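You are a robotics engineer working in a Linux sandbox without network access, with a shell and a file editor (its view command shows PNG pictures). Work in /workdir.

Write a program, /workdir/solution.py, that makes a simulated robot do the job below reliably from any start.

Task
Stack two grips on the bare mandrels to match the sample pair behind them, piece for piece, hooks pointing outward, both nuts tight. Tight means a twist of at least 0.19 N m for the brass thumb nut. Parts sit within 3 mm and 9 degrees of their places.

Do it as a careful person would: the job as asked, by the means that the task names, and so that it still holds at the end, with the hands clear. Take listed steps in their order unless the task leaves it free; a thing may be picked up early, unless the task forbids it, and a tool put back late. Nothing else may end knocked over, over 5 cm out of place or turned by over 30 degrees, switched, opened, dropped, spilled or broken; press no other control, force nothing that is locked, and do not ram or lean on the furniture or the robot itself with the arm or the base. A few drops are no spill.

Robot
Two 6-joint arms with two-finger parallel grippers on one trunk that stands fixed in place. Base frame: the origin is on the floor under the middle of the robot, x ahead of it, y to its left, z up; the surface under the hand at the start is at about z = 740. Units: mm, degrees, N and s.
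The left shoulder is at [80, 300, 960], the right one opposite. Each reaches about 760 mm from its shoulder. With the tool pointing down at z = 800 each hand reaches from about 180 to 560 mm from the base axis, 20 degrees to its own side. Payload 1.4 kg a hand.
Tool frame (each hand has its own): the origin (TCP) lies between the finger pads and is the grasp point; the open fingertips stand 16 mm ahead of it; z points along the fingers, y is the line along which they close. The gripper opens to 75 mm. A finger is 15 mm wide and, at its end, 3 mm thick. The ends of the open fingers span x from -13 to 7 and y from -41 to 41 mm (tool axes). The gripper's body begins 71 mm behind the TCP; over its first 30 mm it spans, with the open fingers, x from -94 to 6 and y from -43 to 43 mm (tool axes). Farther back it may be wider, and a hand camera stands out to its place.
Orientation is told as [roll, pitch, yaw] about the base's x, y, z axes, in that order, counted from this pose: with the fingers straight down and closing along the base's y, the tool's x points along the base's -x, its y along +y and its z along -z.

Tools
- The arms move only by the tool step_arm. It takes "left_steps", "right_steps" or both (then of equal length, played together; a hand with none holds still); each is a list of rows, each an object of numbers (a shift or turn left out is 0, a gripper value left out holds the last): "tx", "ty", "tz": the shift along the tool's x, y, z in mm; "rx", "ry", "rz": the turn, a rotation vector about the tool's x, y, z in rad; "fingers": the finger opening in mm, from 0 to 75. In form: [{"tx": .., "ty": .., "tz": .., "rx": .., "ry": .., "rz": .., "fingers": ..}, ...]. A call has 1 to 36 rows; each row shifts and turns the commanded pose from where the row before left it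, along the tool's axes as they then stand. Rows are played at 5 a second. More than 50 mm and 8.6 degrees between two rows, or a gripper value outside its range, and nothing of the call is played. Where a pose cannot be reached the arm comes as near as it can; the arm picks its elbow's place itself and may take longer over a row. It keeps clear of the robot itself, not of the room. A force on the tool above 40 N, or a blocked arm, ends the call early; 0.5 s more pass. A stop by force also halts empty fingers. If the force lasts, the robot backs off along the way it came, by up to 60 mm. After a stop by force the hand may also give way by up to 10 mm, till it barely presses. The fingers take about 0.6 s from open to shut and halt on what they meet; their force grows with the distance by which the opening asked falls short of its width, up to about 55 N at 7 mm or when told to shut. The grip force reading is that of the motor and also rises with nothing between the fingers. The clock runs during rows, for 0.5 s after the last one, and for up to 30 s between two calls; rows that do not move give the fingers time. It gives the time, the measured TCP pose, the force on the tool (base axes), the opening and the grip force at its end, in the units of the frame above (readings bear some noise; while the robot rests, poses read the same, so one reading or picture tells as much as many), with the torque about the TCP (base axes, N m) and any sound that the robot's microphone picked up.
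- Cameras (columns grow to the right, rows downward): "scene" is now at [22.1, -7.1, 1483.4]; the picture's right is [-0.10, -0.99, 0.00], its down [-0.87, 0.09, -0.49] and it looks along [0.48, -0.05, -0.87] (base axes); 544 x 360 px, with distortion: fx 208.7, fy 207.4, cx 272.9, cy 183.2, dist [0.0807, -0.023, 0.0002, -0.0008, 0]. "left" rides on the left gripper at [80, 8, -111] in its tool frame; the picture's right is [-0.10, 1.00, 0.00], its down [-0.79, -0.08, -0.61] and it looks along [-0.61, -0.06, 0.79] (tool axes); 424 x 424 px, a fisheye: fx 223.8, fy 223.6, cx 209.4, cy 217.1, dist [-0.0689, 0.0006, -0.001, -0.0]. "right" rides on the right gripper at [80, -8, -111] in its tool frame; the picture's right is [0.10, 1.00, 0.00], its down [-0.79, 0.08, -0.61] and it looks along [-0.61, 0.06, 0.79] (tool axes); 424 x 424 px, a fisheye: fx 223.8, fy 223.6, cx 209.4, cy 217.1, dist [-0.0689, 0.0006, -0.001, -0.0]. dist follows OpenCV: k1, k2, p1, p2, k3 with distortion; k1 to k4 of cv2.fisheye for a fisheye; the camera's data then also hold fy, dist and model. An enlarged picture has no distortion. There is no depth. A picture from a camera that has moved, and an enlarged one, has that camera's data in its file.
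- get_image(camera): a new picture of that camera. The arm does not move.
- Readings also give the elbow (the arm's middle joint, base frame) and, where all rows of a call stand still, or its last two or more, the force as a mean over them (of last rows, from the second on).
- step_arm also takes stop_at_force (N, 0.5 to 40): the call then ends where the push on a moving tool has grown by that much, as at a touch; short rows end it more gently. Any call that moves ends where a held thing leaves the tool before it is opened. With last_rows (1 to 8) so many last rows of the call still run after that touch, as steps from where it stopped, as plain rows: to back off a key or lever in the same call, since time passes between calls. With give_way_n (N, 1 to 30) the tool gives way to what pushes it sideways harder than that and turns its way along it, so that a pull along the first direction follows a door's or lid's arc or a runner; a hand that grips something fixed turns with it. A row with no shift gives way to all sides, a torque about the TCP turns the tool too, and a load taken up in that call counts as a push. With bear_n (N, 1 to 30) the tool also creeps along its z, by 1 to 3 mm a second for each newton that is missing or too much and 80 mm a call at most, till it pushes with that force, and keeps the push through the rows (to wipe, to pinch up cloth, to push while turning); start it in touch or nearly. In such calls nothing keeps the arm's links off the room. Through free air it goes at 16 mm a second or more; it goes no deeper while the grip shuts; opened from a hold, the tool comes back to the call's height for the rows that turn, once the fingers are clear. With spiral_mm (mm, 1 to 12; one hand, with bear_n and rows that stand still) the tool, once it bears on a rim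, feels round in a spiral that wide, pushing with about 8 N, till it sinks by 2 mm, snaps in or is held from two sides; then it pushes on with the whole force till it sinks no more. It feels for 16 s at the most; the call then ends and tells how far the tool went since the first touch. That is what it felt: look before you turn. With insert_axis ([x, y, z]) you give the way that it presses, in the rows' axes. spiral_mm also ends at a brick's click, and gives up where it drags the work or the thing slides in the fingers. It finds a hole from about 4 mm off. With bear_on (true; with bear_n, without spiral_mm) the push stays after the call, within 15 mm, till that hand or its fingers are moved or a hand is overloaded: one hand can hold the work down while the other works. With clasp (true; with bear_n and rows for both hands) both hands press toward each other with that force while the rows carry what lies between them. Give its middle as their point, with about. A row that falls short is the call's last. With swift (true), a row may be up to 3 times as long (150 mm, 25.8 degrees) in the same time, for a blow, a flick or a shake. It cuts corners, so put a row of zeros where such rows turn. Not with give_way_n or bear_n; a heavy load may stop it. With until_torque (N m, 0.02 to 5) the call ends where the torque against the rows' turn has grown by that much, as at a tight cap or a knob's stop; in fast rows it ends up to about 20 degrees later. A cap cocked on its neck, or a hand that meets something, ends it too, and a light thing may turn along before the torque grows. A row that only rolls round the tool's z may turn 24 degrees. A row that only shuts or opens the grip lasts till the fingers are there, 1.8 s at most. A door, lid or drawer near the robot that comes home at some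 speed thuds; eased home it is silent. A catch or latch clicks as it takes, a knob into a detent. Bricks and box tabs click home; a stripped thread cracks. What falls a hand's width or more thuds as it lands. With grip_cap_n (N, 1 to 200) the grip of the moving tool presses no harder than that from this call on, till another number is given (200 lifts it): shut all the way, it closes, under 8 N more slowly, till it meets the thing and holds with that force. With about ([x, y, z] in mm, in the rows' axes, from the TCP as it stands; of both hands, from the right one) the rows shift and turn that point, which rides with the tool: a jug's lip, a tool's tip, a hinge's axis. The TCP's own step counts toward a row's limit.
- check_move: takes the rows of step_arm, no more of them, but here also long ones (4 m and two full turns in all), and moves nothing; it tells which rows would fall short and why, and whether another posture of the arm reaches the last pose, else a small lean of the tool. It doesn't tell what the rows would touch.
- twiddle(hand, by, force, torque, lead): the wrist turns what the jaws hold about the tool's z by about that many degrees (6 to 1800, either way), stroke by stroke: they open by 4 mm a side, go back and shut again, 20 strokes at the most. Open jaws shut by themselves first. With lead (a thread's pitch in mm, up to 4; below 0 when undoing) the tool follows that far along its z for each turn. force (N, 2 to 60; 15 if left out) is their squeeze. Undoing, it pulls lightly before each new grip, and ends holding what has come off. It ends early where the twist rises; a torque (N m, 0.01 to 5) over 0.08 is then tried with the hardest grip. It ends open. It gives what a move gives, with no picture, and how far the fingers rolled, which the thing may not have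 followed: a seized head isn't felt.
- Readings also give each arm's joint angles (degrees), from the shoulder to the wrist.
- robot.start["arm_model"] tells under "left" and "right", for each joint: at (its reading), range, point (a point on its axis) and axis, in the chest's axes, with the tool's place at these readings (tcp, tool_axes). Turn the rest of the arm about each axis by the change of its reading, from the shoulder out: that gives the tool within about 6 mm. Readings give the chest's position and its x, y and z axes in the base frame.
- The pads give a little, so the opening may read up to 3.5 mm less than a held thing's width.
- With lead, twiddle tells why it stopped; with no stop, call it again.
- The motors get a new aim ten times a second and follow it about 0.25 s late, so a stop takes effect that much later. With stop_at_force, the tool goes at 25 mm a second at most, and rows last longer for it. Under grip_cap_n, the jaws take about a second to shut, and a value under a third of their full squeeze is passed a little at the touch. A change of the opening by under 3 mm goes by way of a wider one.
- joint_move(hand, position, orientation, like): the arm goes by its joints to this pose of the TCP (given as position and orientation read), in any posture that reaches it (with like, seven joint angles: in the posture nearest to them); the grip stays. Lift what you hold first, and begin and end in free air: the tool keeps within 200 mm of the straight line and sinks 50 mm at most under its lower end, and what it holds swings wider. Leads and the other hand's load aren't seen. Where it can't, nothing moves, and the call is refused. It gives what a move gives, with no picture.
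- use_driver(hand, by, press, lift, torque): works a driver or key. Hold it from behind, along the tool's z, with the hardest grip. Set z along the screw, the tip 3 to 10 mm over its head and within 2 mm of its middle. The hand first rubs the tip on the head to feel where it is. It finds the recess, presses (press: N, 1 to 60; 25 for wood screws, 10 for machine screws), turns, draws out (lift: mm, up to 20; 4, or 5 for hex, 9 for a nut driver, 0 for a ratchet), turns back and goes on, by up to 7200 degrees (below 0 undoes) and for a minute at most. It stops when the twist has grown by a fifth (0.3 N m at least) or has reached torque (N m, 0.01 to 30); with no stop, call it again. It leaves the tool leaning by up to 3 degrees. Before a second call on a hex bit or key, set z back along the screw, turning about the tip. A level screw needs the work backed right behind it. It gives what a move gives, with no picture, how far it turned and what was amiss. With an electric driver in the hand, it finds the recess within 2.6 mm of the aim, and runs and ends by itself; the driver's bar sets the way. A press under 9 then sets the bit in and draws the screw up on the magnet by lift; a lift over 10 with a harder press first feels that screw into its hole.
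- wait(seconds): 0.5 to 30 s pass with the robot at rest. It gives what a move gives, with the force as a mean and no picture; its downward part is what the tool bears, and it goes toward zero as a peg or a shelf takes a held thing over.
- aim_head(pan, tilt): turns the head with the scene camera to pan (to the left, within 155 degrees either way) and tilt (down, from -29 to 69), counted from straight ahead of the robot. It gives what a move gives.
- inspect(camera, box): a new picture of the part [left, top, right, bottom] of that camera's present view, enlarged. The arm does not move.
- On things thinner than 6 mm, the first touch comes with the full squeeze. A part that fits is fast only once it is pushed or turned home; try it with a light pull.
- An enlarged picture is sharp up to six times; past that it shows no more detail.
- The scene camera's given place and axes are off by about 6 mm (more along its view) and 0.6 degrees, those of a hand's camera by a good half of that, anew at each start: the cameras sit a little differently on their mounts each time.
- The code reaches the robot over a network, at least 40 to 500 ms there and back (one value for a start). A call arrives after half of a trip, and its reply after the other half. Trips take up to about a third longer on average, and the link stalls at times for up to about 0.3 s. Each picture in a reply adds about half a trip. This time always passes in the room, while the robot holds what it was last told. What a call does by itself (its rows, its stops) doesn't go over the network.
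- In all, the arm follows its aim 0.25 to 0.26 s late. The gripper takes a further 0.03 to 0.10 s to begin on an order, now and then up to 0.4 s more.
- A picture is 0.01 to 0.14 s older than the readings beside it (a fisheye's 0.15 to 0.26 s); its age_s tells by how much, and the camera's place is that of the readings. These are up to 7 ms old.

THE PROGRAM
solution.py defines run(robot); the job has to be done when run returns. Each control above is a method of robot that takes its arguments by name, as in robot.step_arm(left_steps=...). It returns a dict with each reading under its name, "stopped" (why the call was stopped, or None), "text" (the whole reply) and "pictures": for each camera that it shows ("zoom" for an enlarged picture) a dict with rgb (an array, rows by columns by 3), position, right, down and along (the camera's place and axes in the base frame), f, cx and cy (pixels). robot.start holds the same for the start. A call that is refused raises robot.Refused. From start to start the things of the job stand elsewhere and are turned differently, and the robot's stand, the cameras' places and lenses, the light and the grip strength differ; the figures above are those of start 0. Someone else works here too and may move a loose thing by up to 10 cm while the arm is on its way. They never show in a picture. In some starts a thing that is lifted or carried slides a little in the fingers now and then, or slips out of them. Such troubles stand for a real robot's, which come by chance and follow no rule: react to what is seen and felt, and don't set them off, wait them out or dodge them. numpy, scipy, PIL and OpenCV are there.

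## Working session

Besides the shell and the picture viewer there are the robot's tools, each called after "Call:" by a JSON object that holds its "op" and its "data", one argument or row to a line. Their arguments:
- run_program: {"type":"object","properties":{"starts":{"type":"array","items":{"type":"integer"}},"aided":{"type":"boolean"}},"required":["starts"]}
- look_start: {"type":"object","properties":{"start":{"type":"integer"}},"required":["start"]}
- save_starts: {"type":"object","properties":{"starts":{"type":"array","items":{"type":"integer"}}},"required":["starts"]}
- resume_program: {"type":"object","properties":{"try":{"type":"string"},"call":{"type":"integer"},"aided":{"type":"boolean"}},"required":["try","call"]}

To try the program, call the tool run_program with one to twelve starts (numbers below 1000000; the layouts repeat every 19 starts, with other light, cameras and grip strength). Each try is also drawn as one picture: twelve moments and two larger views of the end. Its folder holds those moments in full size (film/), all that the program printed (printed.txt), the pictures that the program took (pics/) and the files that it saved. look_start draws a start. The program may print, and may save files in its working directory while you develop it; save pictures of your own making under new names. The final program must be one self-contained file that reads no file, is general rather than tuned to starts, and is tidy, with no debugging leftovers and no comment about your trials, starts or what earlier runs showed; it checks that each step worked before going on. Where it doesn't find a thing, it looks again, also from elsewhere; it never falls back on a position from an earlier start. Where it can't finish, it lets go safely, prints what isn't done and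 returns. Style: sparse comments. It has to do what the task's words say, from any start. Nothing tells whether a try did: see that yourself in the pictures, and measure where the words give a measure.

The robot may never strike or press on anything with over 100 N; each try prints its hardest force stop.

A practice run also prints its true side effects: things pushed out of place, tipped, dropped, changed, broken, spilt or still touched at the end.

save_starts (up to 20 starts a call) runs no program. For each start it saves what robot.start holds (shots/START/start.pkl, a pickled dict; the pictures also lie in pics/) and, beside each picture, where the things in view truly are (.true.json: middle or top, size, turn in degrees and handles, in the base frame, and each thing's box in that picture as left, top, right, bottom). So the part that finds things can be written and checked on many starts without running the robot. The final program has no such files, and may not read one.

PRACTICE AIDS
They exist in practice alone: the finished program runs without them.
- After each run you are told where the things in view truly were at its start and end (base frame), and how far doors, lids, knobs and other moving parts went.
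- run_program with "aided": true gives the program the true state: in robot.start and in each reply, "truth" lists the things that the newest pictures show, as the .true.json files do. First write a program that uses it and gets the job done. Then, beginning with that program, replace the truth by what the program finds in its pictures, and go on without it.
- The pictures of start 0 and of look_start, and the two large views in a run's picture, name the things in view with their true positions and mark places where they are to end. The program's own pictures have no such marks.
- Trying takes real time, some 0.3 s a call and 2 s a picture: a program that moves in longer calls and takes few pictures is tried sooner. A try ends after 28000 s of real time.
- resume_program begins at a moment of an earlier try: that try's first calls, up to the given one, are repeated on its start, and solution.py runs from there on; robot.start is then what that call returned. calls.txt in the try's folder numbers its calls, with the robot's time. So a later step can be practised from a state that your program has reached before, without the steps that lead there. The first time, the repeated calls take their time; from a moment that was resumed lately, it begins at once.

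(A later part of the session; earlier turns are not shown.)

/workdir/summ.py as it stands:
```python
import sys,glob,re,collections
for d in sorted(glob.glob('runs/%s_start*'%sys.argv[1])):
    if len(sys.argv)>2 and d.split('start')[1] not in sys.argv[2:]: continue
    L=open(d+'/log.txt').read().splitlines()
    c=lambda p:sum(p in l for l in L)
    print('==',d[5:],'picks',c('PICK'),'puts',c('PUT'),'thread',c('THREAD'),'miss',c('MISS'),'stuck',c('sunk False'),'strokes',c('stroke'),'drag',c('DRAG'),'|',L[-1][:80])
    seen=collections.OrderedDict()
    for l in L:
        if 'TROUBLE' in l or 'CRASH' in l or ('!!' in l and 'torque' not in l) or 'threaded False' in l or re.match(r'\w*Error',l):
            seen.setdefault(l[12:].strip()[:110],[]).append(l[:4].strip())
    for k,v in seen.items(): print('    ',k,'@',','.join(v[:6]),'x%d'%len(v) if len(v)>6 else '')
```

Call:
{"op": "run_program", "data": {
  "starts": [19,20,22,82,84,89],
  "aided": true
}}

```text
start 19: the program ran to its end; ended at 609 s after 281 calls; force stops 0; side effects: none; picture: runs/039_start19/film.png
truly, at the start (base frame, mm): brass ferrule middle [578.0, 15.0, 748.0], turned 123.0 degrees; black horn ring middle [673.0, -214.0, 744.0], turned -156.0 degrees; white bone ring middle [550.0, -107.0, 744.0], turned 37.0 degrees; dark grip block middle [399.0, -75.0, 760.0], turned 84.0 degrees; white bone ring middle [345.0, -464.0, 744.0], turned 78.0 degrees; black horn ring middle [292.0, 237.0, 744.0], turned -147.0 degrees; dark hooked pommel middle [396.0, 93.0, 756.0], turned -99.0 degrees; brass end ring middle [334.0, -386.0, 744.0], turned -64.0 degrees; steel ferrule middle [450.0, 367.0, 748.0], turned -29.0 degrees; red resin ring middle [566.0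, -249.0, 744.0], turned 13.0 degrees; pale grip block middle [557.0, 262.0, 754.0], turned -148.0 degrees; black horn ring middle [429.0, -176.0, 744.0], turned 177.0 degrees; pale grip block middle [355.0, -4.0, 754.0], turned 156.0 degrees; red resin ring middle [308.0, -294.0, 744.0], turned 115.0 degrees; pale hooked pommel middle [560.0, 380.0, 756.0], turned 64.0 degrees; brass thumb nut middle [438.0, -340.0, 746.0], turned 30.0 degrees
truly, at the end (base frame, mm): brass ferrule middle [578.0, 15.0, 748.0], turned 123.0 degrees; black horn ring middle [673.0, -214.0, 744.0], turned -156.0 degrees; white bone ring middle [550.0, -107.0, 744.0], turned 37.0 degrees; dark grip block middle [399.0, -75.0, 760.0], turned 84.0 degrees; white bone ring middle [345.0, -464.0, 744.0], turned 78.0 degrees; black horn ring middle [292.0, 237.0, 744.0], turned -147.0 degrees; dark hooked pommel middle [396.0, 93.0, 756.0], turned -99.0 degrees; brass end ring middle [334.0, -386.0, 744.0], turned -64.0 degrees; steel ferrule middle [450.0, 367.0, 748.0], turned -29.0 degrees; red resin ring middle [566.0, -249.0, 744.0], turned 13.0 degrees; pale grip block middle [557.0, 262.0, 754.0], turned -148.0 degrees; black horn ring middle [429.0, -176.0, 744.0], turned 177.0 degrees; pale grip block middle [355.0, -4.0, 754.0], turned 156.0 degrees; red resin ring middle [308.0, -294.0, 744.0], turned 115.0 degrees; pale hooked pommel middle [560.0, 380.0, 756.0], turned 64.0 degrees; brass thumb nut middle [495.0, 60.0, 896.0], turned 139.0 degrees

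start 20: the program ran to its end; ended at 678 s after 414 calls; force stops 0; side effects: none; picture: runs/039_start20/film.png
truly, at the start (base frame, mm): brass ferrule middle [270.0, 704.0, 748.0], turned 173.0 degrees; black horn ring middle [306.0, 244.0, 744.0], turned 35.0 degrees; white bone ring middle [583.0, 362.0, 744.0], turned -55.0 degrees; dark grip block middle [452.0, 116.0, 760.0], turned 105.0 degrees; white bone ring middle [297.0, -25.0, 744.0], turned -166.0 degrees; black horn ring middle [392.0, 578.0, 744.0], turned -92.0 degrees; dark hooked pommel middle [275.0, 471.0, 756.0], turned 80.0 degrees; brass end ring middle [497.0, -137.0, 744.0], turned -12.0 degrees; steel ferrule middle [333.0, 321.0, 748.0], turned -172.0 degrees; red resin ring middle [315.0, 99.0, 744.0], turned 42.0 degrees; pale grip block middle [473.0, 464.0, 754.0], turned 3.0 degrees; black horn ring middle [554.0, 248.0, 744.0], turned -39.0 degrees; pale grip block middle [504.0, 368.0, 754.0], turned -92.0 degrees; red resin ring middle [662.0, 105.0, 744.0], turned 80.0 degrees; pale hooked pommel middle [461.0, 619.0, 756.0], turned 145.0 degrees; brass thumb nut middle [394.0, 71.0, 746.0], turned -91.0 degrees
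truly, at the end (base frame, mm): brass ferrule middle [270.0, 704.0, 748.0], turned 173.0 degrees; black horn ring middle [306.0, 244.0, 744.0], turned 35.0 degrees; white bone ring middle [583.0, 362.0, 744.0], turned -55.0 degrees; dark grip block middle [452.0, 116.0, 760.0], turned 105.0 degrees; white bone ring middle [297.0, -25.0, 744.0], turned -166.0 degrees; black horn ring middle [392.0, 578.0, 744.0], turned -92.0 degrees; dark hooked pommel middle [275.0, 471.0, 756.0], turned 80.0 degrees; brass end ring middle [497.0, -137.0, 744.0], turned -12.0 degrees; steel ferrule middle [333.0, 321.0, 748.0], turned -172.0 degrees; red resin ring middle [315.0, 99.0, 744.0], turned 42.0 degrees; pale grip block middle [473.0, 464.0, 754.0], turned 3.0 degrees; black horn ring middle [554.0, 248.0, 744.0], turned -39.0 degrees; pale grip block middle [504.0, 368.0, 754.0], turned -92.0 degrees; red resin ring middle [662.0, 105.0, 744.0], turned 80.0 degrees; pale hooked pommel middle [461.0, 619.0, 756.0], turned 145.0 degrees; brass thumb nut middle [445.0, 240.0, 896.0], turned 89.0 degrees

start 22: the program ran to its end; ended at 742 s after 422 calls; force stops 0; side effects: none; picture: runs/039_start22/film.png
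truly, at the start (base frame, mm): brass ferrule middle [480.0, 327.0, 748.0], turned -134.0 degrees; black horn ring middle [598.0, -328.0, 744.0], turned -4.0 degrees; white bone ring middle [287.0, 253.0, 744.0], turned -46.0 degrees; dark grip block middle [311.0, -324.0, 760.0], turned -66.0 degrees; white bone ring middle [260.0, -137.0, 744.0], turned -91.0 degrees; black horn ring middle [491.0, 394.0, 744.0], turned 149.0 degrees; dark hooked pommel middle [355.0, 148.0, 756.0], turned -78.0 degrees; steel ferrule middle [626.0, 348.0, 748.0], turned -33.0 degrees; red resin ring middle [386.0, 17.0, 744.0], turned 23.0 degrees; pale grip block middle [557.0, 325.0, 754.0], turned 101.0 degrees; black horn ring middle [607.0, -96.0, 744.0], turned -43.0 degrees; pale grip block middle [640.0, 235.0, 754.0], turned 53.0 degrees; red resin ring middle [585.0, 34.0, 744.0], turned -46.0 degrees; pale hooked pommel middle [559.0, 158.0, 756.0], turned 43.0 degrees; brass thumb nut middle [508.0, -199.0, 746.0], turned -52.0 degrees; brass thumb nut middle [595.0, -196.0, 746.0], turned -71.0 degrees
truly, at the end (base frame, mm): brass ferrule middle [480.0, 327.0, 748.0], turned -134.0 degrees; black horn ring middle [598.0, -328.0, 744.0], turned -4.0 degrees; white bone ring middle [287.0, 253.0, 744.0], turned -46.0 degrees; dark grip block middle [311.0, -324.0, 760.0], turned -66.0 degrees; white bone ring middle [260.0, -137.0, 744.0], turned -91.0 degrees; black horn ring middle [491.0, 394.0, 744.0], turned 149.0 degrees; dark hooked pommel middle [355.0, 148.0, 756.0], turned -78.0 degrees; brass end ring middle [702.0, -253.0, 744.0], turned 25.0 degrees; steel ferrule middle [626.0, 348.0, 748.0], turned -33.0 degrees; red resin ring middle [386.0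, 17.0, 744.0], turned 23.0 degrees; pale grip block middle [557.0, 325.0, 754.0], turned 101.0 degrees; black horn ring middle [607.0, -96.0, 744.0], turned -43.0 degrees; pale grip block middle [640.0, 235.0, 754.0], turned 53.0 degrees; red resin ring middle [585.0, 34.0, 744.0], turned -46.0 degrees; pale hooked pommel middle [559.0, 158.0, 756.0], turned 43.0 degrees; brass thumb nut middle [495.0, 110.0, 896.0], turned 67.0 degrees

start 82: the program ran to its end; ended at 1819 s after 1142 calls; force stops 0; side effects: none; picture: runs/039_start82/film.png
truly, at the start (base frame, mm): brass ferrule middle [584.0, -96.0, 748.0], turned 147.0 degrees; black horn ring middle [534.0, -213.0, 744.0], turned 72.0 degrees; white bone ring middle [493.0, 104.0, 744.0], turned -60.0 degrees; dark grip block middle [409.0, -378.0, 760.0], turned 87.0 degrees; white bone ring middle [385.0, -225.0, 744.0], turned 106.0 degrees; black horn ring middle [735.0, 189.0, 744.0], turned -133.0 degrees; dark hooked pommel middle [447.0, 312.0, 756.0], turned -75.0 degrees; brass end ring middle [501.0, -453.0, 744.0], turned -49.0 degrees; steel ferrule middle [555.0, -27.0, 748.0], turned -43.0 degrees; red resin ring middle [357.0, -70.0, 744.0], turned -175.0 degrees; pale grip block middle [329.0, 64.0, 754.0], turned -152.0 degrees; black horn ring middle [650.0, -16.0, 744.0], turned 137.0 degrees; pale grip block middle [400.0, -156.0, 754.0], turned -41.0 degrees; red resin ring middle [723.0, -283.0, 744.0], turned 47.0 degrees; pale hooked pommel middle [513.0, 236.0, 756.0], turned 157.0 degrees; brass thumb nut middle [474.0, -324.0, 746.0], turned -129.0 degrees
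truly, at the end (base frame, mm): brass ferrule middle [495.0, 10.0, 764.0], turned -90.0 degrees; black horn ring middle [495.0, 10.0, 776.0], turned 90.0 degrees; white bone ring middle [495.0, 10.0, 784.0], turned -90.0 degrees; dark grip block middle [495.0, 10.0, 808.0], turned -90.0 degrees; white bone ring middle [495.0, 10.0, 832.0], turned 90.0 degrees; black horn ring middle [495.0, 11.0, 840.0], turned 90.0 degrees; dark hooked pommel middle [495.0, 23.0, 860.0], turned 90.0 degrees; brass end ring middle [495.0, 10.0, 880.0], turned 89.0 degrees; steel ferrule middle [495.0, -110.0, 764.0], turned -90.0 degrees; red resin ring middle [495.0, -110.0, 776.0], turned -90.0 degrees; pale grip block middle [495.0, -110.0, 794.0], turned -90.0 degrees; black horn ring middle [495.0, -110.0, 812.0], turned 90.0 degrees; pale grip block middle [495.0, -110.0, 830.0], turned 91.0 degrees; red resin ring middle [495.0, -110.0, 848.0], turned 89.0 degrees; pale hooked pommel middle [495.0, -122.0, 868.0], turned -91.0 degrees; brass thumb nut middle [495.0, -110.0, 890.0], turned -99.0 degrees

start 84: the program ran to its end; ended at 1591 s after 892 calls; force stops 0; side effects: none; picture: runs/039_start84/film.png
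truly, at the start (base frame, mm): brass ferrule middle [470.0, 172.0, 748.0], turned 29.0 degrees; black horn ring middle [558.0, -434.0, 744.0], turned 31.0 degrees; white bone ring middle [574.0, -22.0, 744.0], turned 67.0 degrees; dark grip block middle [360.0, -209.0, 760.0], turned 176.0 degrees; white bone ring middle [307.0, -90.0, 744.0], turned -168.0 degrees; black horn ring middle [640.0, 354.0, 744.0], turned 39.0 degrees; dark hooked pommel middle [643.0, 191.0, 756.0], turned -85.0 degrees; brass end ring middle [417.0, -258.0, 744.0], turned 89.0 degrees; steel ferrule middle [568.0, 269.0, 748.0], turned -41.0 degrees; red resin ring middle [371.0, -152.0, 744.0], turned -159.0 degrees; pale grip block middle [320.0, 241.0, 754.0], turned 68.0 degrees; black horn ring middle [674.0, -155.0, 744.0], turned 64.0 degrees; pale grip block middle [386.0, 69.0, 754.0], turned 79.0 degrees; red resin ring middle [381.0, -372.0, 744.0], turned -131.0 degrees; pale hooked pommel middle [568.0, 144.0, 756.0], turned -100.0 degrees; brass thumb nut middle [531.0, -229.0, 746.0], turned 47.0 degrees
truly, at the end (base frame, mm): brass ferrule middle [495.0, 60.0, 764.0], turned -90.0 degrees; black horn ring middle [495.0, -60.0, 812.0], turned 89.0 degrees; white bone ring middle [495.0, 60.0, 832.0], turned 90.0 degrees; dark grip block middle [495.0, 60.0, 808.0], turned -89.0 degrees; white bone ring middle [495.0, 60.0, 784.0], turned 89.0 degrees; black horn ring middle [495.0, 60.0, 776.0], turned -90.0 degrees; dark hooked pommel middle [495.0, 72.0, 860.0], turned 90.0 degrees; brass end ring middle [495.0, 59.0, 880.0], turned 90.0 degrees; steel ferrule middle [495.0, -60.0, 764.0], turned -90.0 degrees; red resin ring middle [495.0, -60.0, 776.0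], turned -91.0 degrees; pale grip block middle [495.0, -60.0, 830.0], turned 88.0 degrees; black horn ring middle [495.0, 60.0, 840.0], turned 90.0 degrees; pale grip block middle [495.0, -60.0, 794.0], turned 89.0 degrees; red resin ring middle [495.0, -60.0, 848.0], turned -92.0 degrees; pale hooked pommel middle [495.0, -72.0, 868.0], turned -88.0 degrees; brass thumb nut middle [495.0, -60.0, 890.0], turned 44.0 degrees

start 89: the program ran to its end; ended at 2270 s after 1113 calls; force stops 0; side effects: none; picture: runs/039_start89/film.png
truly, at the start (base frame, mm): brass ferrule middle [649.0, 405.0, 748.0], turned 123.0 degrees; black horn ring middle [443.0, -155.0, 744.0], turned 172.0 degrees; white bone ring middle [426.0, 356.0, 744.0], turned -10.0 degrees; dark grip block middle [626.0, -88.0, 760.0], turned 2.0 degrees; white bone ring middle [498.0, -475.0, 744.0], turned 61.0 degrees; black horn ring middle [460.0, 218.0, 744.0], turned -116.0 degrees; dark hooked pommel middle [509.0, 435.0, 756.0], turned -55.0 degrees; brass end ring middle [777.0, -189.0, 744.0], turned -53.0 degrees; steel ferrule middle [406.0, 254.0, 748.0], turned 1.0 degrees; red resin ring middle [472.0, -284.0, 744.0], turned 48.0 degrees; pale grip block middle [469.0, 283.0, 754.0], turned 145.0 degrees; black horn ring middle [381.0, 54.0, 744.0], turned 106.0 degrees; pale grip block middle [540.0, 172.0, 754.0], turned 119.0 degrees; red resin ring middle [350.0, -262.0, 744.0], turned -59.0 degrees; pale hooked pommel middle [604.0, 281.0, 756.0], turned 165.0 degrees; brass thumb nut middle [633.0, -263.0, 746.0], turned -2.0 degrees
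truly, at the end (base frame, mm): brass ferrule middle [495.0, 60.0, 764.0], turned 90.0 degrees; black horn ring middle [495.0, 60.0, 840.0], turned 90.0 degrees; white bone ring middle [495.0, 60.0, 784.0], turned -89.0 degrees; dark grip block middle [495.0, 60.0, 808.0], turned 90.0 degrees; white bone ring middle [495.0, 60.0, 832.0], turned 89.0 degrees; black horn ring middle [495.0, 60.0, 776.0], turned 90.0 degrees; dark hooked pommel middle [495.0, 72.0, 860.0], turned 90.0 degrees; brass end ring middle [494.0, 61.0, 880.0], turned -90.0 degrees; steel ferrule middle [495.0, -60.0, 764.0], turned -89.0 degrees; red resin ring middle [495.0, -60.0, 776.0], turned 91.0 degrees; pale grip block middle [495.0, -60.0, 794.0], turned 91.0 degrees; black horn ring middle [495.0, -60.0, 812.0], turned 91.0 degrees; pale grip block middle [495.0, -60.0, 830.0], turned 91.0 degrees; red resin ring middle [495.0, -60.0, 848.0], turned 92.0 degrees; pale hooked pommel middle [496.0, -72.0, 868.0], turned -87.0 degrees; brass thumb nut middle [495.0, 60.0, 890.0], turned -107.0 degrees
```

```bash
cd /workdir && cp old/final_v1.py solution.py && python3 summ.py 039
```

```text
== 039_start19 picks 8 puts 5 thread 4 miss 6 stuck 0 strokes 0 drag 0 |  281  607.1 END real 653 [(1, True), (1, True)]
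     TROUBLE something is in the hand's way at the brass nut @ 90 
== 039_start20 picks 15 puts 13 thread 8 miss 8 stuck 0 strokes 0 drag 0 |  414  677.8 END real 775 [(1, True), (1, True)]
     threaded False @ 166,339 
== 039_start22 picks 16 puts 14 thread 8 miss 6 stuck 0 strokes 0 drag 0 |  422  741.5 END real 769 [(1, True), (1, True)]
     threaded False @ 193,353 
== 039_start82 picks 30 puts 9 thread 18 miss 21 stuck 0 strokes 37 drag 2 | 1142 1818.9 END real 2312 [(9, True), (8, True)]
     threaded False @ 178 
     TROUBLE the black ring is not between the fingers @ 740 
     !! None stopped in row 1 (right hand): the held thing left the tool; the commanded pose is now the measured on @ 1042,1074 
== 039_start84 picks 27 puts 8 thread 17 miss 0 stuck 0 strokes 33 drag 0 |  892 1590.8 END real 1886 [(9, True), (8, True)]
     TROUBLE the black ring is not where it was @ 266 
     TROUBLE something is in the hand's way at the pale pommel @ 455 
== 039_start89 picks 34 puts 15 thread 19 miss 4 stuck 0 strokes 34 drag 1 | 1113 2269.2 END real 2653 [(9, True), (8, True)]
     !! None stopped in row 22 (right hand): the held thing left the tool; the commanded pose is now the measured o @ 583 
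     TROUBLE the right arm stopped: stopped in row 22 (right hand): the held thing left the tool; the commanded pos @ 583 
     !! None stopped in row 18 (left hand): the held thing left the tool; the commanded pose is now the measured on @ 720 
     TROUBLE the left arm stopped: stopped in row 18 (left hand): the held thing left the tool; the commanded pose  @ 720 
     !! None stopped in row 17 (right hand): the held thing left the tool; the commanded pose is now the measured o @ 855 
     TROUBLE the right arm stopped: stopped in row 17 (right hand): the held thing left the tool; the commanded pos @ 855 
     threaded False @ 904 
```

```bash
cd /workdir && cmp solution.py old/final_v1.py && echo same && wc -l solution.py && cat mk.sh && cat lg.sh && ls src && cat summ.py | head -80
```

```text
same
2294 solution.py
#!/bin/bash
cd /workdir; cat src/[a-w]_*.py $(for f in "$@"; do echo src/x_$f.py; done) > solution.py; python3 -m py_compile solution.py && wc -l solution.py
python3 smoke.py
#!/bin/bash
# lg.sh run start from to [all]
awk -v a=$3 -v b=$4 '$1+0>=a && $1+0<=b' runs/$1_start$2/log.txt | { if [ -z "$5" ]; then grep -v -E " play | corr "; else cat; fi; } | sed -E 's/ Q .*//; s/ +/ /g; s/\[ /[/g; s/^ ?([0-9]+) [0-9.]+/\1/; s/array//g; s/; the commanded.*//' | cut -c1-${W:-120}
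a_geom.py
b_cam.py
c_shape.py
d_fit.py
e_scene.py
e_things.py
f_arm.py
g_room.py
h_plan.py
i_bench.py
j_hand.py
k_job.py
x_base.py
x_cal.py
x_chk.py
x_close.py
x_dev.py
x_drop.py
x_exp.py
x_flip.py
x_flipsome.py
x_four.py
x_fric.py
x_go.py
x_grip.py
x_hand.py
x_lib.py
x_log.py
x_nut.py
x_one.py
x_run.py
x_slip.py
x_survey.py
x_t2.py
x_three.py
x_tq.py
x_two.py
x_wrist.py
import sys,glob,re,collections
for d in sorted(glob.glob('runs/%s_start*'%sys.argv[1])):
    if len(sys.argv)>2 and d.split('start')[1] not in sys.argv[2:]: continue
    L=open(d+'/log.txt').read().splitlines()
    c=lambda p:sum(p in l for l in L)
    print('==',d[5:],'picks',c('PICK'),'puts',c('PUT'),'thread',c('THREAD'),'miss',c('MISS'),'stuck',c('sunk False'),'strokes',c('stroke'),'drag',c('DRAG'),'|',L[-1][:80])
    seen=collections.OrderedDict()
    for l in L:
        if 'TROUBLE' in l or 'CRASH' in l or ('!!' in l and 'torque' not in l) or 'threaded False' in l or re.match(r'\w*Error',l):
            seen.setdefault(l[12:].strip()[:110],[]).append(l[:4].strip())
    for k,v in seen.items(): print('    ',k,'@',','.join(v[:6]),'x%d'%len(v) if len(v)>6 else '')
```

```bash
cd /workdir && cat src/j_hand.py
```

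```text
def fit_held(view, thing, T, H, width):
    """The fit of a thing that was held at H by the hand at T and may have slid or turned since, if one is good."""
    spin = 0.1 if thing.kind == NUT else 4
    fit = refine([view], thing.body, T @ H, (2, 2, 2, 1.5, 1.5, spin))
    for reach, turn, keep, gain in ((10, 24, 3, 1.25), (28, 60, 10, 2.2)):
        turns = [a * H[1, :3] for a in range(-turn, turn + 1, 12) if a]
        turns += [a * UP for a in (-turn / 2, -turn / 4, turn / 4, turn / 2) if thing.kind != NUT]
        sigma = (reach / 2,) * 3 + (turn / 2, turn / 2, 3 * spin)
        for slid in locate(view, thing.body, T @ H, sigma, reach, turns, keep):
            if slid.merit > gain * max(fit.merit, 0) + 1 and pinched(thing, inv(T) @ slid.T, width):
                fit = slid
        if fit.score > 0.39:
            break
    return fit if fit.score > 0.26 and pinched(thing, inv(T) @ fit.T, width) else None


class Hand:
    """An arm at work on the bench, and what it holds."""

    def __init__(self, robot, side, bench):
        self.arm, self.side, self.bench = Arm(robot, side), side, bench
        self.thing = self.H = None
        self.way_out, self.parked = [], False
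        self.tips_found = {side: [] for side in SIDES}

    def balls(self):
        balls = hand_balls(self.side, round(self.arm.width if self.thing else self.arm.opening))
        return np.vstack([balls, load_balls(self.thing, self.H)]) if self.thing else balls

    def sure(self, stop):
        if stop:
            raise Trouble(f"the {self.side} arm stopped: {stop}")

    def leave(self):
        """Back out of a tight place the way that was noted on going in."""
        path = [self.arm.T]
        for T, step in zip(self.way_out[::-1], (7, 14)):
            if T[2, 3] > path[0][2, 3] - 5:
                path += between(path[-1], T, step)
        self.sure(self.arm.follow(path[1:]))
        self.way_out = []

    def travel(self, T):
        arm = self.arm
        self.leave()
        if self.parked or arm.lag > 12 or not arm.aim_known:
            arm.jump(arm.T)
        poses = route(self.bench.room(), self.side, arm.T, T, self.balls(), self.thing is not None)
        if poses is None:
            raise Trouble(f"no free way for the {self.side} arm")
        self.parked = False
        self.sure(arm.follow(paced(poses, arm.T, 34 if self.thing else 45)))
        self.sure("it fell short" if arm.lag > 16 else None)

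    def park(self):
        if not self.parked:
            self.travel(park_pose(self.side))
            self.parked = True

    def go_near(self, T):
        """Go to T, or as little nearer to or farther from the shoulder as is easy; tell whether that could be done."""
        for way in sorted(range(-100, 400, 20), key=abs):
            X = shifted(T, -way * outward(self.side, T[:3, 3]))
            if self.arm.margin(X) >= 15:
                self.travel(X)
                return True
        return False

    def get_bearings(self):
        """Look at the fixture from a few sides, to learn how the arm's readings err."""
        plate, seen = self.bench.plate[:3, 3], 0
        for aside, back, z, lean in ((0, 170, 985, 10), (-55, 110, 960, 20), (55, 110, 960, 20)):
            heading = azimuth(self.side, plate) + aside
            if self.go_near(pose(tool_axes(heading, lean), plate * [1, 1, 0] + rot("z", heading) @ [-back, 0, z])):
                seen += self.bench.sight_fixture(self.arm)
        return seen > 0

    def holds(self):
        return self.thing is not None and self.arm.width > 6

    def sight_held(self):
        """See how the held thing sits in the fingers; give back the picture, or None if that is not plain."""
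        arm, body = self.arm, self.thing.body
        if not self.holds():
            raise Trouble(f"the {self.thing.name} is not between the fingers")
        middle = apply(arm.T @ self.H, body.points.mean(0) * [1, 1, 0.3])
        view = arm.zoom(middle, 48 if self.thing.shape == "pommel" else 42)
        fit = fit_held(view, self.thing, arm.T, self.H, arm.width)
        if fit is None:
            return None
        self.H = inv(arm.T) @ fit.T
        return view

    def find(self, thing, reach):
        if not self.bench.sight_thing(self.arm, thing, reach):
            self.bench.forget(thing)
            raise Trouble(f"the {thing.name} is not where it was")

    def look_at(self, thing):
        p = thing.middle
        self.arm.opening = OPEN
        self.go_near(pose(tool_axes(azimuth(self.side, p), 30), p - 60 * outward(self.side, p) + 70 * UP))
        self.find(thing, 24)

    def still_suits(self, grasp, reach):
        """Look at a grasp's thing; tell whether it lies much as it did when the grasp was chosen."""
        before, upright = grasp.pose(), grasp.thing.upright
        self.find(grasp.thing, reach)
        return grasp.thing.upright == upright and alike(before, grasp.pose(), 24, 25)

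    def pick(self, grasp):
        """Lift a thing; give back False if it lies so that the grasp has to be chosen anew."""
        arm, bench, thing = self.arm, self.bench, grasp.thing
        grasp.weigh(bench.room(thing))
        arm.opening, planned = grasp.opening, grasp.pose()
        arm.failures.append(planned)
        self.travel(shifted(planned, grasp.way[1]))
        if not self.still_suits(grasp, 20) or grasp.weigh(bench.room(thing)) == NO_WAY:
            return False
        near, far = grasp.way
        self.sure(None if alike(planned, grasp.pose(), 4, 10) else arm.correct(shifted(grasp.pose(), far)))
        self.way_out = [shifted(grasp.pose(), far)]
        self.sure(arm.correct(shifted(grasp.pose(), near), 12))
        if not self.still_suits(grasp, 6):
            return False
        G = grasp.pose()
        self.sure(arm.settle(shifted(G, near), (2, 2, 4), 2, grasp.H))
        self.way_out = [shifted(G, far), shifted(G, 1.6 * near)]
        self.sure(arm.correct(G, 4) or arm.settle(G, (1.8, 1.8, 1.5), 3, grasp.H))
        if not alike(arm.T @ grasp.H, thing.T, 4.5, 8):
            raise Trouble(f"something is in the hand's way at the {thing.name}")
        self.sure(arm.set_fingers(0, grip_cap_n=TOUCH) or arm.set_fingers(0, grip_cap_n=GRIP))
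        self.thing, self.H = thing, inv(arm.T) @ thing.T
        self.H[1, 3] += span(thing, self.H) / 2 - apply(self.H, thing.body.points)[:, 1].max()
        bench.things.remove(thing)
        if not self.holds():
            bench.let_downs.append(thing)
        self.leave()
        if self.sight_held():
            arm.failures.pop()
        return True

    def let_go(self):
        thing, self.thing = self.thing, None
        self.arm.set_fingers(min(self.arm.width + 18, OPEN), 2)
        return thing

    def put(self, takers=()):
        """Set the held thing down on a free spot, if possible where one of the `takers` gets it."""
        arm, bench, thing = self.arm, self.bench, self.thing
        for _ in range(3):
            _, spot = put_down(bench.room(finished=True), bench.plate, arm, thing, self.H, takers)
            if spot is None:
                raise Trouble(f"no room to put the {thing.name} down")
            before, (near, far) = self.H, spot.way
            self.travel(shifted(spot.T @ inv(footing(self.side, thing, self.H)[1]), far))
            seen = self.sight_held()
            if alike(before, self.H, 9, 9):
                break
        doubt, foot, rest = footing(self.side, thing, self.H)
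        G = spot.T @ inv(foot)
        self.way_out = [shifted(G, far), shifted(G, near)]
        self.sure(arm.correct(shifted(G, near), 12))
        arm.correct(shifted(G, -3 * UP), 3)
        if not self.holds():
            raise Trouble(f"the {thing.name} is not between the fingers")
        place = arm.T @ foot
        thing.lay(at(*place[:2, 3], TABLE_Z, yaw_of(place)) @ rest, bench.fixed())
        thing.sure = seen is not None and doubt < 2
        bench.things.append(self.let_go())
        self.leave()

    def drag(self, thing, first, last, back):
        """Draw a thing along the bench with the shut fingers' tips on its top."""
        arm, before = self.arm, thing.T
        arm.opening = 0.0
        self.travel(shifted(first, back))
        self.find(thing, 20)
        first, last = (shifted(T, (thing.T - before)[:3, 3]) for T in (first, last))
        self.way_out = [shifted(first, back)]
        self.sure(arm.correct(shifted(first, 8 * UP)) or arm.settle(shifted(first, 8 * UP), (2, 2, 4), 2))
        self.sure(arm.play(between(arm.aim, shifted(arm.aim, -18 * UP), 3)))
        self.way_out = [shifted(last, back), shifted(last, 16 * UP)]
        self.sure(arm.play(between(arm.aim, shifted(arm.aim, (last - first)[:3, 3]), 5)))
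        thing.T, thing.sure = shifted(thing.T, (last - first)[:3, 3]), False
        self.leave()

    def off_tip(self, stack):
        """Where the held thing's underside is, from the mandrel's tip."""
        return (inv(stack.foot) @ self.arm.T @ self.H)[:3, 3] - TIP_Z * UP

    def over(self, stack, yaw, height, aside=(0, 0)):
        return stack.foot @ at(*aside, TIP_Z + height, yaw) @ inv(self.H)

    def sight_over(self, stack, yaw):
        """Look at the held thing and the fixture; tell whether the thing still sits well."""
        before, view = self.H, self.sight_held()
        if view and not self.bench.sight_fixture(self.arm, view, [(self.thing.body, self.arm.T @ self.H)]):
            raise Trouble("the fixture is not seen from the hand")
        slid = np.abs(offset(before, self.H))
        return view is not None and slid.max() < 9 and self.arm.margin(self.over(stack, yaw, 4)) > 1

    def catch_tip(self, stack, yaw):
        """Get the held thing's hole onto the mandrel's tip, trying anew beside each miss."""
        arm, nut = self.arm, self.thing.kind == NUT
        guess = TipGuess(self.tips_found[stack.side], (1.2, 1.2) if nut else (3.5, 1.4))
        for _ in range(10):
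            aside = guess.best()
            self.sure(arm.correct(self.over(stack, yaw, 10, aside)))
            if not self.sight_over(stack, yaw):
                break
            T = self.over(stack, yaw, 4, aside)
            self.sure(arm.correct(T, 3) or arm.settle(T, (0.6 if nut else 1.5, 0.6, 3), 5, self.H))
            self.sure(arm.correct(self.over(stack, yaw, -12, aside), 3))
            if self.off_tip(stack)[2] < -5.5:
                return True
            guess.missed(self.off_tip(stack)[:2])
        return False

    def sink(self, stack, depth, enough, wiggles=(), step=4.0):
        """Aim the threaded thing at a depth, wiggling it where it is held up; tell whether it got deep enough."""
        arm = self.arm
        down = shifted(arm.aim, (arm.read[2, 3] - arm.aim[2, 3] - self.off_tip(stack)[2] - depth) * UP)
        self.sure(arm.play(between(arm.aim, down, step)))
        for x, yaw in wiggles:
            if self.off_tip(stack)[2] < -enough:
                break
            axis = pose(stack.foot[:3, :3], (arm.T @ self.H)[:3, 3])
            self.sure(arm.play(between(arm.aim, axis @ at(x, 0, 0, yaw) @ inv(axis) @ down, 1.5, 2)))
        return self.off_tip(stack)[2] < -enough

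    def on_thread(self, stack):
        """Whether the thread has caught the nut; one that slides past it has to be turned over."""
        nut, caught = self.thing, self.off_tip(stack)[2] > -14
        if not caught:
            nut.sided, nut.T = True, nut.other_way_up(nut.T)
            self.H = nut.other_way_up(self.H @ at(yaw=yaw_of(inv(self.H))))
        return caught

    def lower_onto(self, stack, yaw, depth):
        if not (self.sight_over(stack, yaw) and self.catch_tip(stack, yaw)):
            return False
        if self.thing.kind == NUT:
            return self.sink(stack, 22, 6) and self.on_thread(stack)
        enough = min(depth - 4, 31)
        if not self.sink(stack, enough + 11, enough, [(0, 4), (0, -4), (5, 7), (-5, -7), (-9, 0), (9, 0)]):
            return False
        if enough == 31:
            self.tips_found[stack.side].append(self.off_tip(stack)[:2])
        return depth < 45 or self.sink(stack, depth + 2, enough, step=7.0)

    def thread(self, stack):
        """Thread the held thing onto the stack; tell whether that could be done from this grasp."""
        arm, bench = self.arm, self.bench
        cost, yaw, depth = threading(bench.room(None, stack), arm, stack, self.thing, self.H)
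        if cost == NO_WAY:
            return False
        stack.nut_gap = 6.0
        hover = self.over(stack, yaw, HOVER)
        self.travel(hover)
        self.way_out = [hover, hover]
        try:
            if not self.lower_onto(stack, yaw, depth):
                return False
        except Trouble:
            arm.play([arm.aim] * 2)
            if self.holds():
                raise
        thing = self.let_go()
        self.leave()
        body, T = stack.piece(stack.count)
        if bench.next_piece_gain(arm.zoom(apply(T, body.points.mean(0)), 45), stack) < 0:
            raise Trouble(f"the {thing.name} is not on its mandrel")
        stack.count += 1
        return True

    def turn_nut(self, stack, lean, first, last, step, **options):
        path = [nut_grip(stack, h, lean) for h in np.linspace(first, last, math.ceil(abs(last - first) / step) + 1)]
        return self.arm.follow(path[1:], **options)

    def take_nut(self, stack, lean, heading, grip):
        """Shut the fingers on the nut, anew higher if they meet the piece under it, or lower if they miss it."""
        arm = self.arm
        for _ in range(3):
            G = nut_grip(stack, heading, lean)
            self.sure(arm.settle(G, (1.5, 1.5, 2), 4, inv(G) @ stack.piece(-1)[1]))
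            self.sure(arm.set_fingers(0, grip_cap_n=grip))
            if abs(arm.width - NUT_WIDTH) < 3:
                return
            stack.nut_gap += math.copysign(2.5, arm.width - NUT_WIDTH)
            self.sure(arm.set_fingers(NUT_OPENING))
        raise Trouble("the nut is not between the fingers")

    def turn_back(self, stack, lean, first):
        heading = heading_of(self.arm.T)
        stack.nut_gap = max(stack.nut_gap - (first - heading) / 360, 0)
        self.sure(self.arm.set_fingers(NUT_OPENING) or self.turn_nut(stack, lean, heading, first, 8))

    def stroke(self, stack, lean, first, last):
        """Turn the nut on from the first heading to the last; tell whether it seems to resist."""
        self.take_nut(stack, lean, first, 40)
        stop = self.turn_nut(stack, lean, first, last, 7, until_torque=0.35)
        resists = "torque" in (stop or "") or self.arm.torque[2] > 0.28
        self.turn_back(stack, lean, first)
        return resists

    def twist(self, stack, lean, first, last):
        """Turn the nut with the hardest grip; give back the mean twist that this takes."""
        self.take_nut(stack, lean, first, 200)
        headings, twists = np.linspace(first, max(last, first - 60), 11), []
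        for a, b in zip(headings, headings[1:]):
            self.turn_nut(stack, lean, a, b, 7)
            twists.append(self.arm.torque[2])
        self.turn_back(stack, lean, first)
        return np.mean(twists[3:])

    def screw(self, stack, lean, first, last):
        """Run the nut down stroke by stroke, till it has three times in a row withstood the hardest grip."""
        arm, middle, proofs = self.arm, (first + last) / 2, 0
        arm.opening = NUT_OPENING
        self.travel(off_nut(stack, middle, lean))
        self.bench.sight_fixture(arm)
        self.way_out = [off_nut(stack, middle, lean)]
        self.sure(arm.correct(nut_grip(stack, middle, lean)) or self.turn_nut(stack, lean, middle, first, 8))
        for _ in range(int(4000 / (first - last))):
            if proofs or self.stroke(stack, lean, first, last):
                proofs = proofs + 1 if self.twist(stack, lean, first, last) > TIGHT else 0
            if proofs == 3:
                stack.tight = True
                break
        self.sure(self.turn_nut(stack, lean, first, middle, 8))
        self.leave()
        if not stack.tight:
            raise Trouble(f"the {stack.side} nut does not get tight")
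```

```bash
cd /workdir && python3 summ.py 039; W=170 ./lg.sh 039 84 436 475 all
```

```text
== 039_start19 picks 8 puts 5 thread 4 miss 6 stuck 0 strokes 0 drag 0 |  281  607.1 END real 653 [(1, True), (1, True)]
     TROUBLE something is in the hand's way at the brass nut @ 90 
== 039_start20 picks 15 puts 13 thread 8 miss 8 stuck 0 strokes 0 drag 0 |  414  677.8 END real 775 [(1, True), (1, True)]
     threaded False @ 166,339 
== 039_start22 picks 16 puts 14 thread 8 miss 6 stuck 0 strokes 0 drag 0 |  422  741.5 END real 769 [(1, True), (1, True)]
     threaded False @ 193,353 
== 039_start82 picks 30 puts 9 thread 18 miss 21 stuck 0 strokes 37 drag 2 | 1142 1818.9 END real 2312 [(9, True), (8, True)]
     threaded False @ 178 
     TROUBLE the black ring is not between the fingers @ 740 
     !! None stopped in row 1 (right hand): the held thing left the tool; the commanded pose is now the measured on @ 1042,1074 
== 039_start84 picks 27 puts 8 thread 17 miss 0 stuck 0 strokes 33 drag 0 |  892 1590.8 END real 1886 [(9, True), (8, True)]
     TROUBLE the black ring is not where it was @ 266 
     TROUBLE something is in the hand's way at the pale pommel @ 455 
== 039_start89 picks 34 puts 15 thread 19 miss 4 stuck 0 strokes 34 drag 1 | 1113 2269.2 END real 2653 [(9, True), (8, True)]
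     !! None stopped in row 22 (right hand): the held thing left the tool; the commanded pose is now the measured o @ 583 
     TROUBLE the right arm stopped: stopped in row 22 (right hand): the held thing left the tool; the commanded pos @ 583 
     !! None stopped in row 18 (left hand): the held thing left the tool; the commanded pose is now the measured on @ 720 
     TROUBLE the left arm stopped: stopped in row 18 (left hand): the held thing left the tool; the commanded pose  @ 720 
     !! None stopped in row 17 (right hand): the held thing left the tool; the commanded pose is now the measured o @ 855 
     TROUBLE the right arm stopped: stopped in row 17 (right hand): the held thing left the tool; the commanded pos @ 855 
     threaded False @ 904 
436 held 0.66 moved [-0.2 0.3 -0.1 0.1 0. -0.3] d0141
437 fixture True 0.45 (first 0.45 n5) off [0.6 0.4 0.3 -0.3 -0.1 0.1] ['d0142', 'd0143']
437 aside [-1.8 0. ]
438 play l 3 T [497.9 53. 932.6] lag [0.3 1.4 -0.6] [0.3 -0. -0.2] F [1.1 -1.1 1.4] Mz -0.07 w 26.7
438 corr [0.1 -0.3 1.7]
439 held 0.65 moved [-0.2 0.1 -0. 0.1 0. -0.2] d0144
440 fixture True 0.47 (first 0.47 n1) off [-0.6 -0.7 1.1 -0.1 -0.1 -0.1] ['d0145', 'd0146']
441 play l 3 T [497.7 53.7 924.1] lag [-0.1 1.5 -3.2] [0.4 0.4 -0.1] F [2.4 -0.2 0.2] Mz -0.05 w 26.7
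441 corr [-0.3 0.3 -0.8]
442 play l 6 T [498.1 53.4 911.3] lag [0.2 1.2 -0.5] [0.3 0.2 0. ] F [1.9 -1. 0.6] Mz -0.03 w 26.7
442 corr [0.1 -0.1 2.4]
442 caught True [-1.8 -0.1 -9.6]
443 play l 9 T [498. 53.5 882.4] lag [0.1 1.1 3.5] [0. -0.2 0. ] F [3.3 -1. 2.3] Mz -0.01 w 26.7
443 sunk True [-1.8 -0.2 -38.5]
444 play l 4 T [497.7 53. 858.3] lag [-0.2 0.4 3.4] [0. -0.1 -0. ] F [-0.4 0.4 1.2] Mz 0.03 w 26.7
444 sunk True [-2.4 0.2 -62.6]
444 let go [496.8 50.1 837.4]
445 play l 2 T [497.7 53. 857.1] lag [-0.2 0.4 2.2] [0. -0.2 -0.1] F [0.4 0.5 0.2] Mz -0.01 w 45.1
446 play l 14 T [498.1 54.1 946.4] lag [0.4 -0.8 1.7] [-0.1 -0.3 0.2] F [-4.6 1.8 -1.7] Mz 0.01 w 45.1
447 piece ('black', 'ring') gain 26 0.51 d0147
447 threaded True
447 STEP real 831 [6, 6]
447 PICK left pale pommel [570.1 147.2] -100 (15, 25, 7.0, 0) 10 way (([-0.5, 5.6, 12. ]), ([-2.3, 24.5, 52.8]))
448 play l 10 T [564.3 170. 818.9] lag [-0.8 -0.5 1.9] [-0.1 0.1 -0.2] F [-10.7 1.5 -0.6] Mz -0.04 w 54.4
449 see pale pommel True 0.38 tilt 0 off [-2.3 3.4 -1.6 -0.1 0.1 -1.3] -> [-2.2 3.2 -1.3] d0148
450 play l 4 T [571.2 154. 776. ] lag [-0.4 1.3 2. ] [-0.3 0.3 0. ] F [-7. 1.3 1.4] Mz -0.03 w 54.4
450 corr [0.7 0.8 -0.3]
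451 see pale pommel True 0.35 tilt 0 off [-0.5 -1.4 0.1 -0.2 0.4 1. ] -> [-0.5 -1.4 1. ] d0149
452 play l 4 T [567. 148.9 759. ] lag [-0.1 1.2 0.6] [-0.2 0. -0.1] F [-5.2 2.2 2.4] Mz -0.05 w 54.4
452 corr [-2.6 0.6 -5.2]
453 play l 1 T [569.1 148.6 765.8] lag [-1.8 0.5 -3.1] [0.4 0.4 -0.3] F [-9.9 1.2 0.2] Mz 0.01 w 54.4
453 corr [-0.5 0.3 1.5]
454 play l 1 T [570.4 148.5 767. ] lag [-0.6 0.4 -0.1] [0.4 0.3 -0.2] F [-2.2 0.6 0. ] Mz 0.01 w 54.4
454 corr [0.8 0.1 2.8]
455 play l 1 T [567.7 147.5 759.9] lag [0.8 0.8 1. ] [0.3 -0.2 -0.2] F [-8.2 1.5 1.3] Mz -0.04 w 54.4
455 corr [-1.9 -0.8 -4.4]
455 TROUBLE something is in the hand's way at the pale pommel
456 play l 2 T [567.9 147.8 760.2] lag [1. 1.1 1.3] [0.3 -0.3 -0.1] F [-0.7 0.5 0.1] Mz -0.01 w 54.4
456 let go None
457 play l 2 T [567.7 148. 761.2] lag [0.8 1.3 2.3] [0.3 -0.1 -0.1] F [-1.7 0.4 0.1] Mz -0.01 w 73.0
458 play l 7 T [565.8 173.1 811.2] lag [-2. 0.1 -5.9] [0.4 0.7 -0. ] F [-0.8 -0.7 -3.8] Mz 0.03 w 73.0
459 play l 30 T [5.8 617.9 979.3] lag [1.4 2.8 -0.7] [0. -0.3 -0.2] F [0.7 0.1 0. ] Mz -0.06 w 73.0
465 SURVEY 5 missing [] [] TRUTH []
465 take up True 8 []
465 STEP real 883 [6, 6]
465 PICK left pale pommel [572.4 149.6] -100 (15, 40, 7.0, 0) 10 way (([0., 0., 12.]), ([0. , 0. , 53.6]))
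467 play l 31 T [570.1 151. 819.9] lag [0.6 1.2 2.9] [0.1 -0.1 0.3] F [5.4 0.2 0.4] Mz -0.02 w 54.9
468 see pale pommel True 0.41 tilt 1 off [0.8 -0.4 1.4 -0.2 -0.5 -0.3] -> [0.7 -0.4 -0.3] d0150
469 play l 4 T [568.9 148.7 775.4] lag [1.8 1.3 3.8] [0. -0.3 0.4] F [8.7 0. -1.4] Mz -0.02 w 54.9
469 corr [-0. -0.5 -0.1]
470 see pale pommel True 0.37 tilt 1 off [-0.7 -1.1 -1.2 -0.2 0.5 0.3] -> [-0.8 -1.1 0.3] d0151
471 play l 4 T [567.9 152.2 761.9] lag [1.1 -0. 4.2] [-0.3 -0.1 0.1] F [-5.6 0.5 1.2] Mz 0.00 w 54.9
471 corr [-0.1 2.1 -1.5]
472 play l 1 T [567.4 150.3 762.4] lag [-1.2 0.5 -3.2] [-0.2 0.4 0.1] F [0.6 0.2 -1.1] Mz -0.02 w 54.9
472 corr [-0.6 0.1 -1.1]
473 play l 1 T [566.4 150.7 762.5] lag [-2.2 0.9 -3.1] [0. 0.6 0.1] F [-0.5 -1. -0.2] Mz 0.00 w 29.5
474 play l 1 T [566.4 150.5 762.5] lag [-2.2 0.7 -3.1] [0. 0.6 0.1] F [0.1 0.2 -0.1] Mz 0.00 w 29.3
475 play l 6 T [566. 151.4 809.5] lag [-1.9 1.3 -7.6] [0.2 0.6 0.2] F [-0.8 0.2 -2. ] Mz 0.03 w 29.3
```

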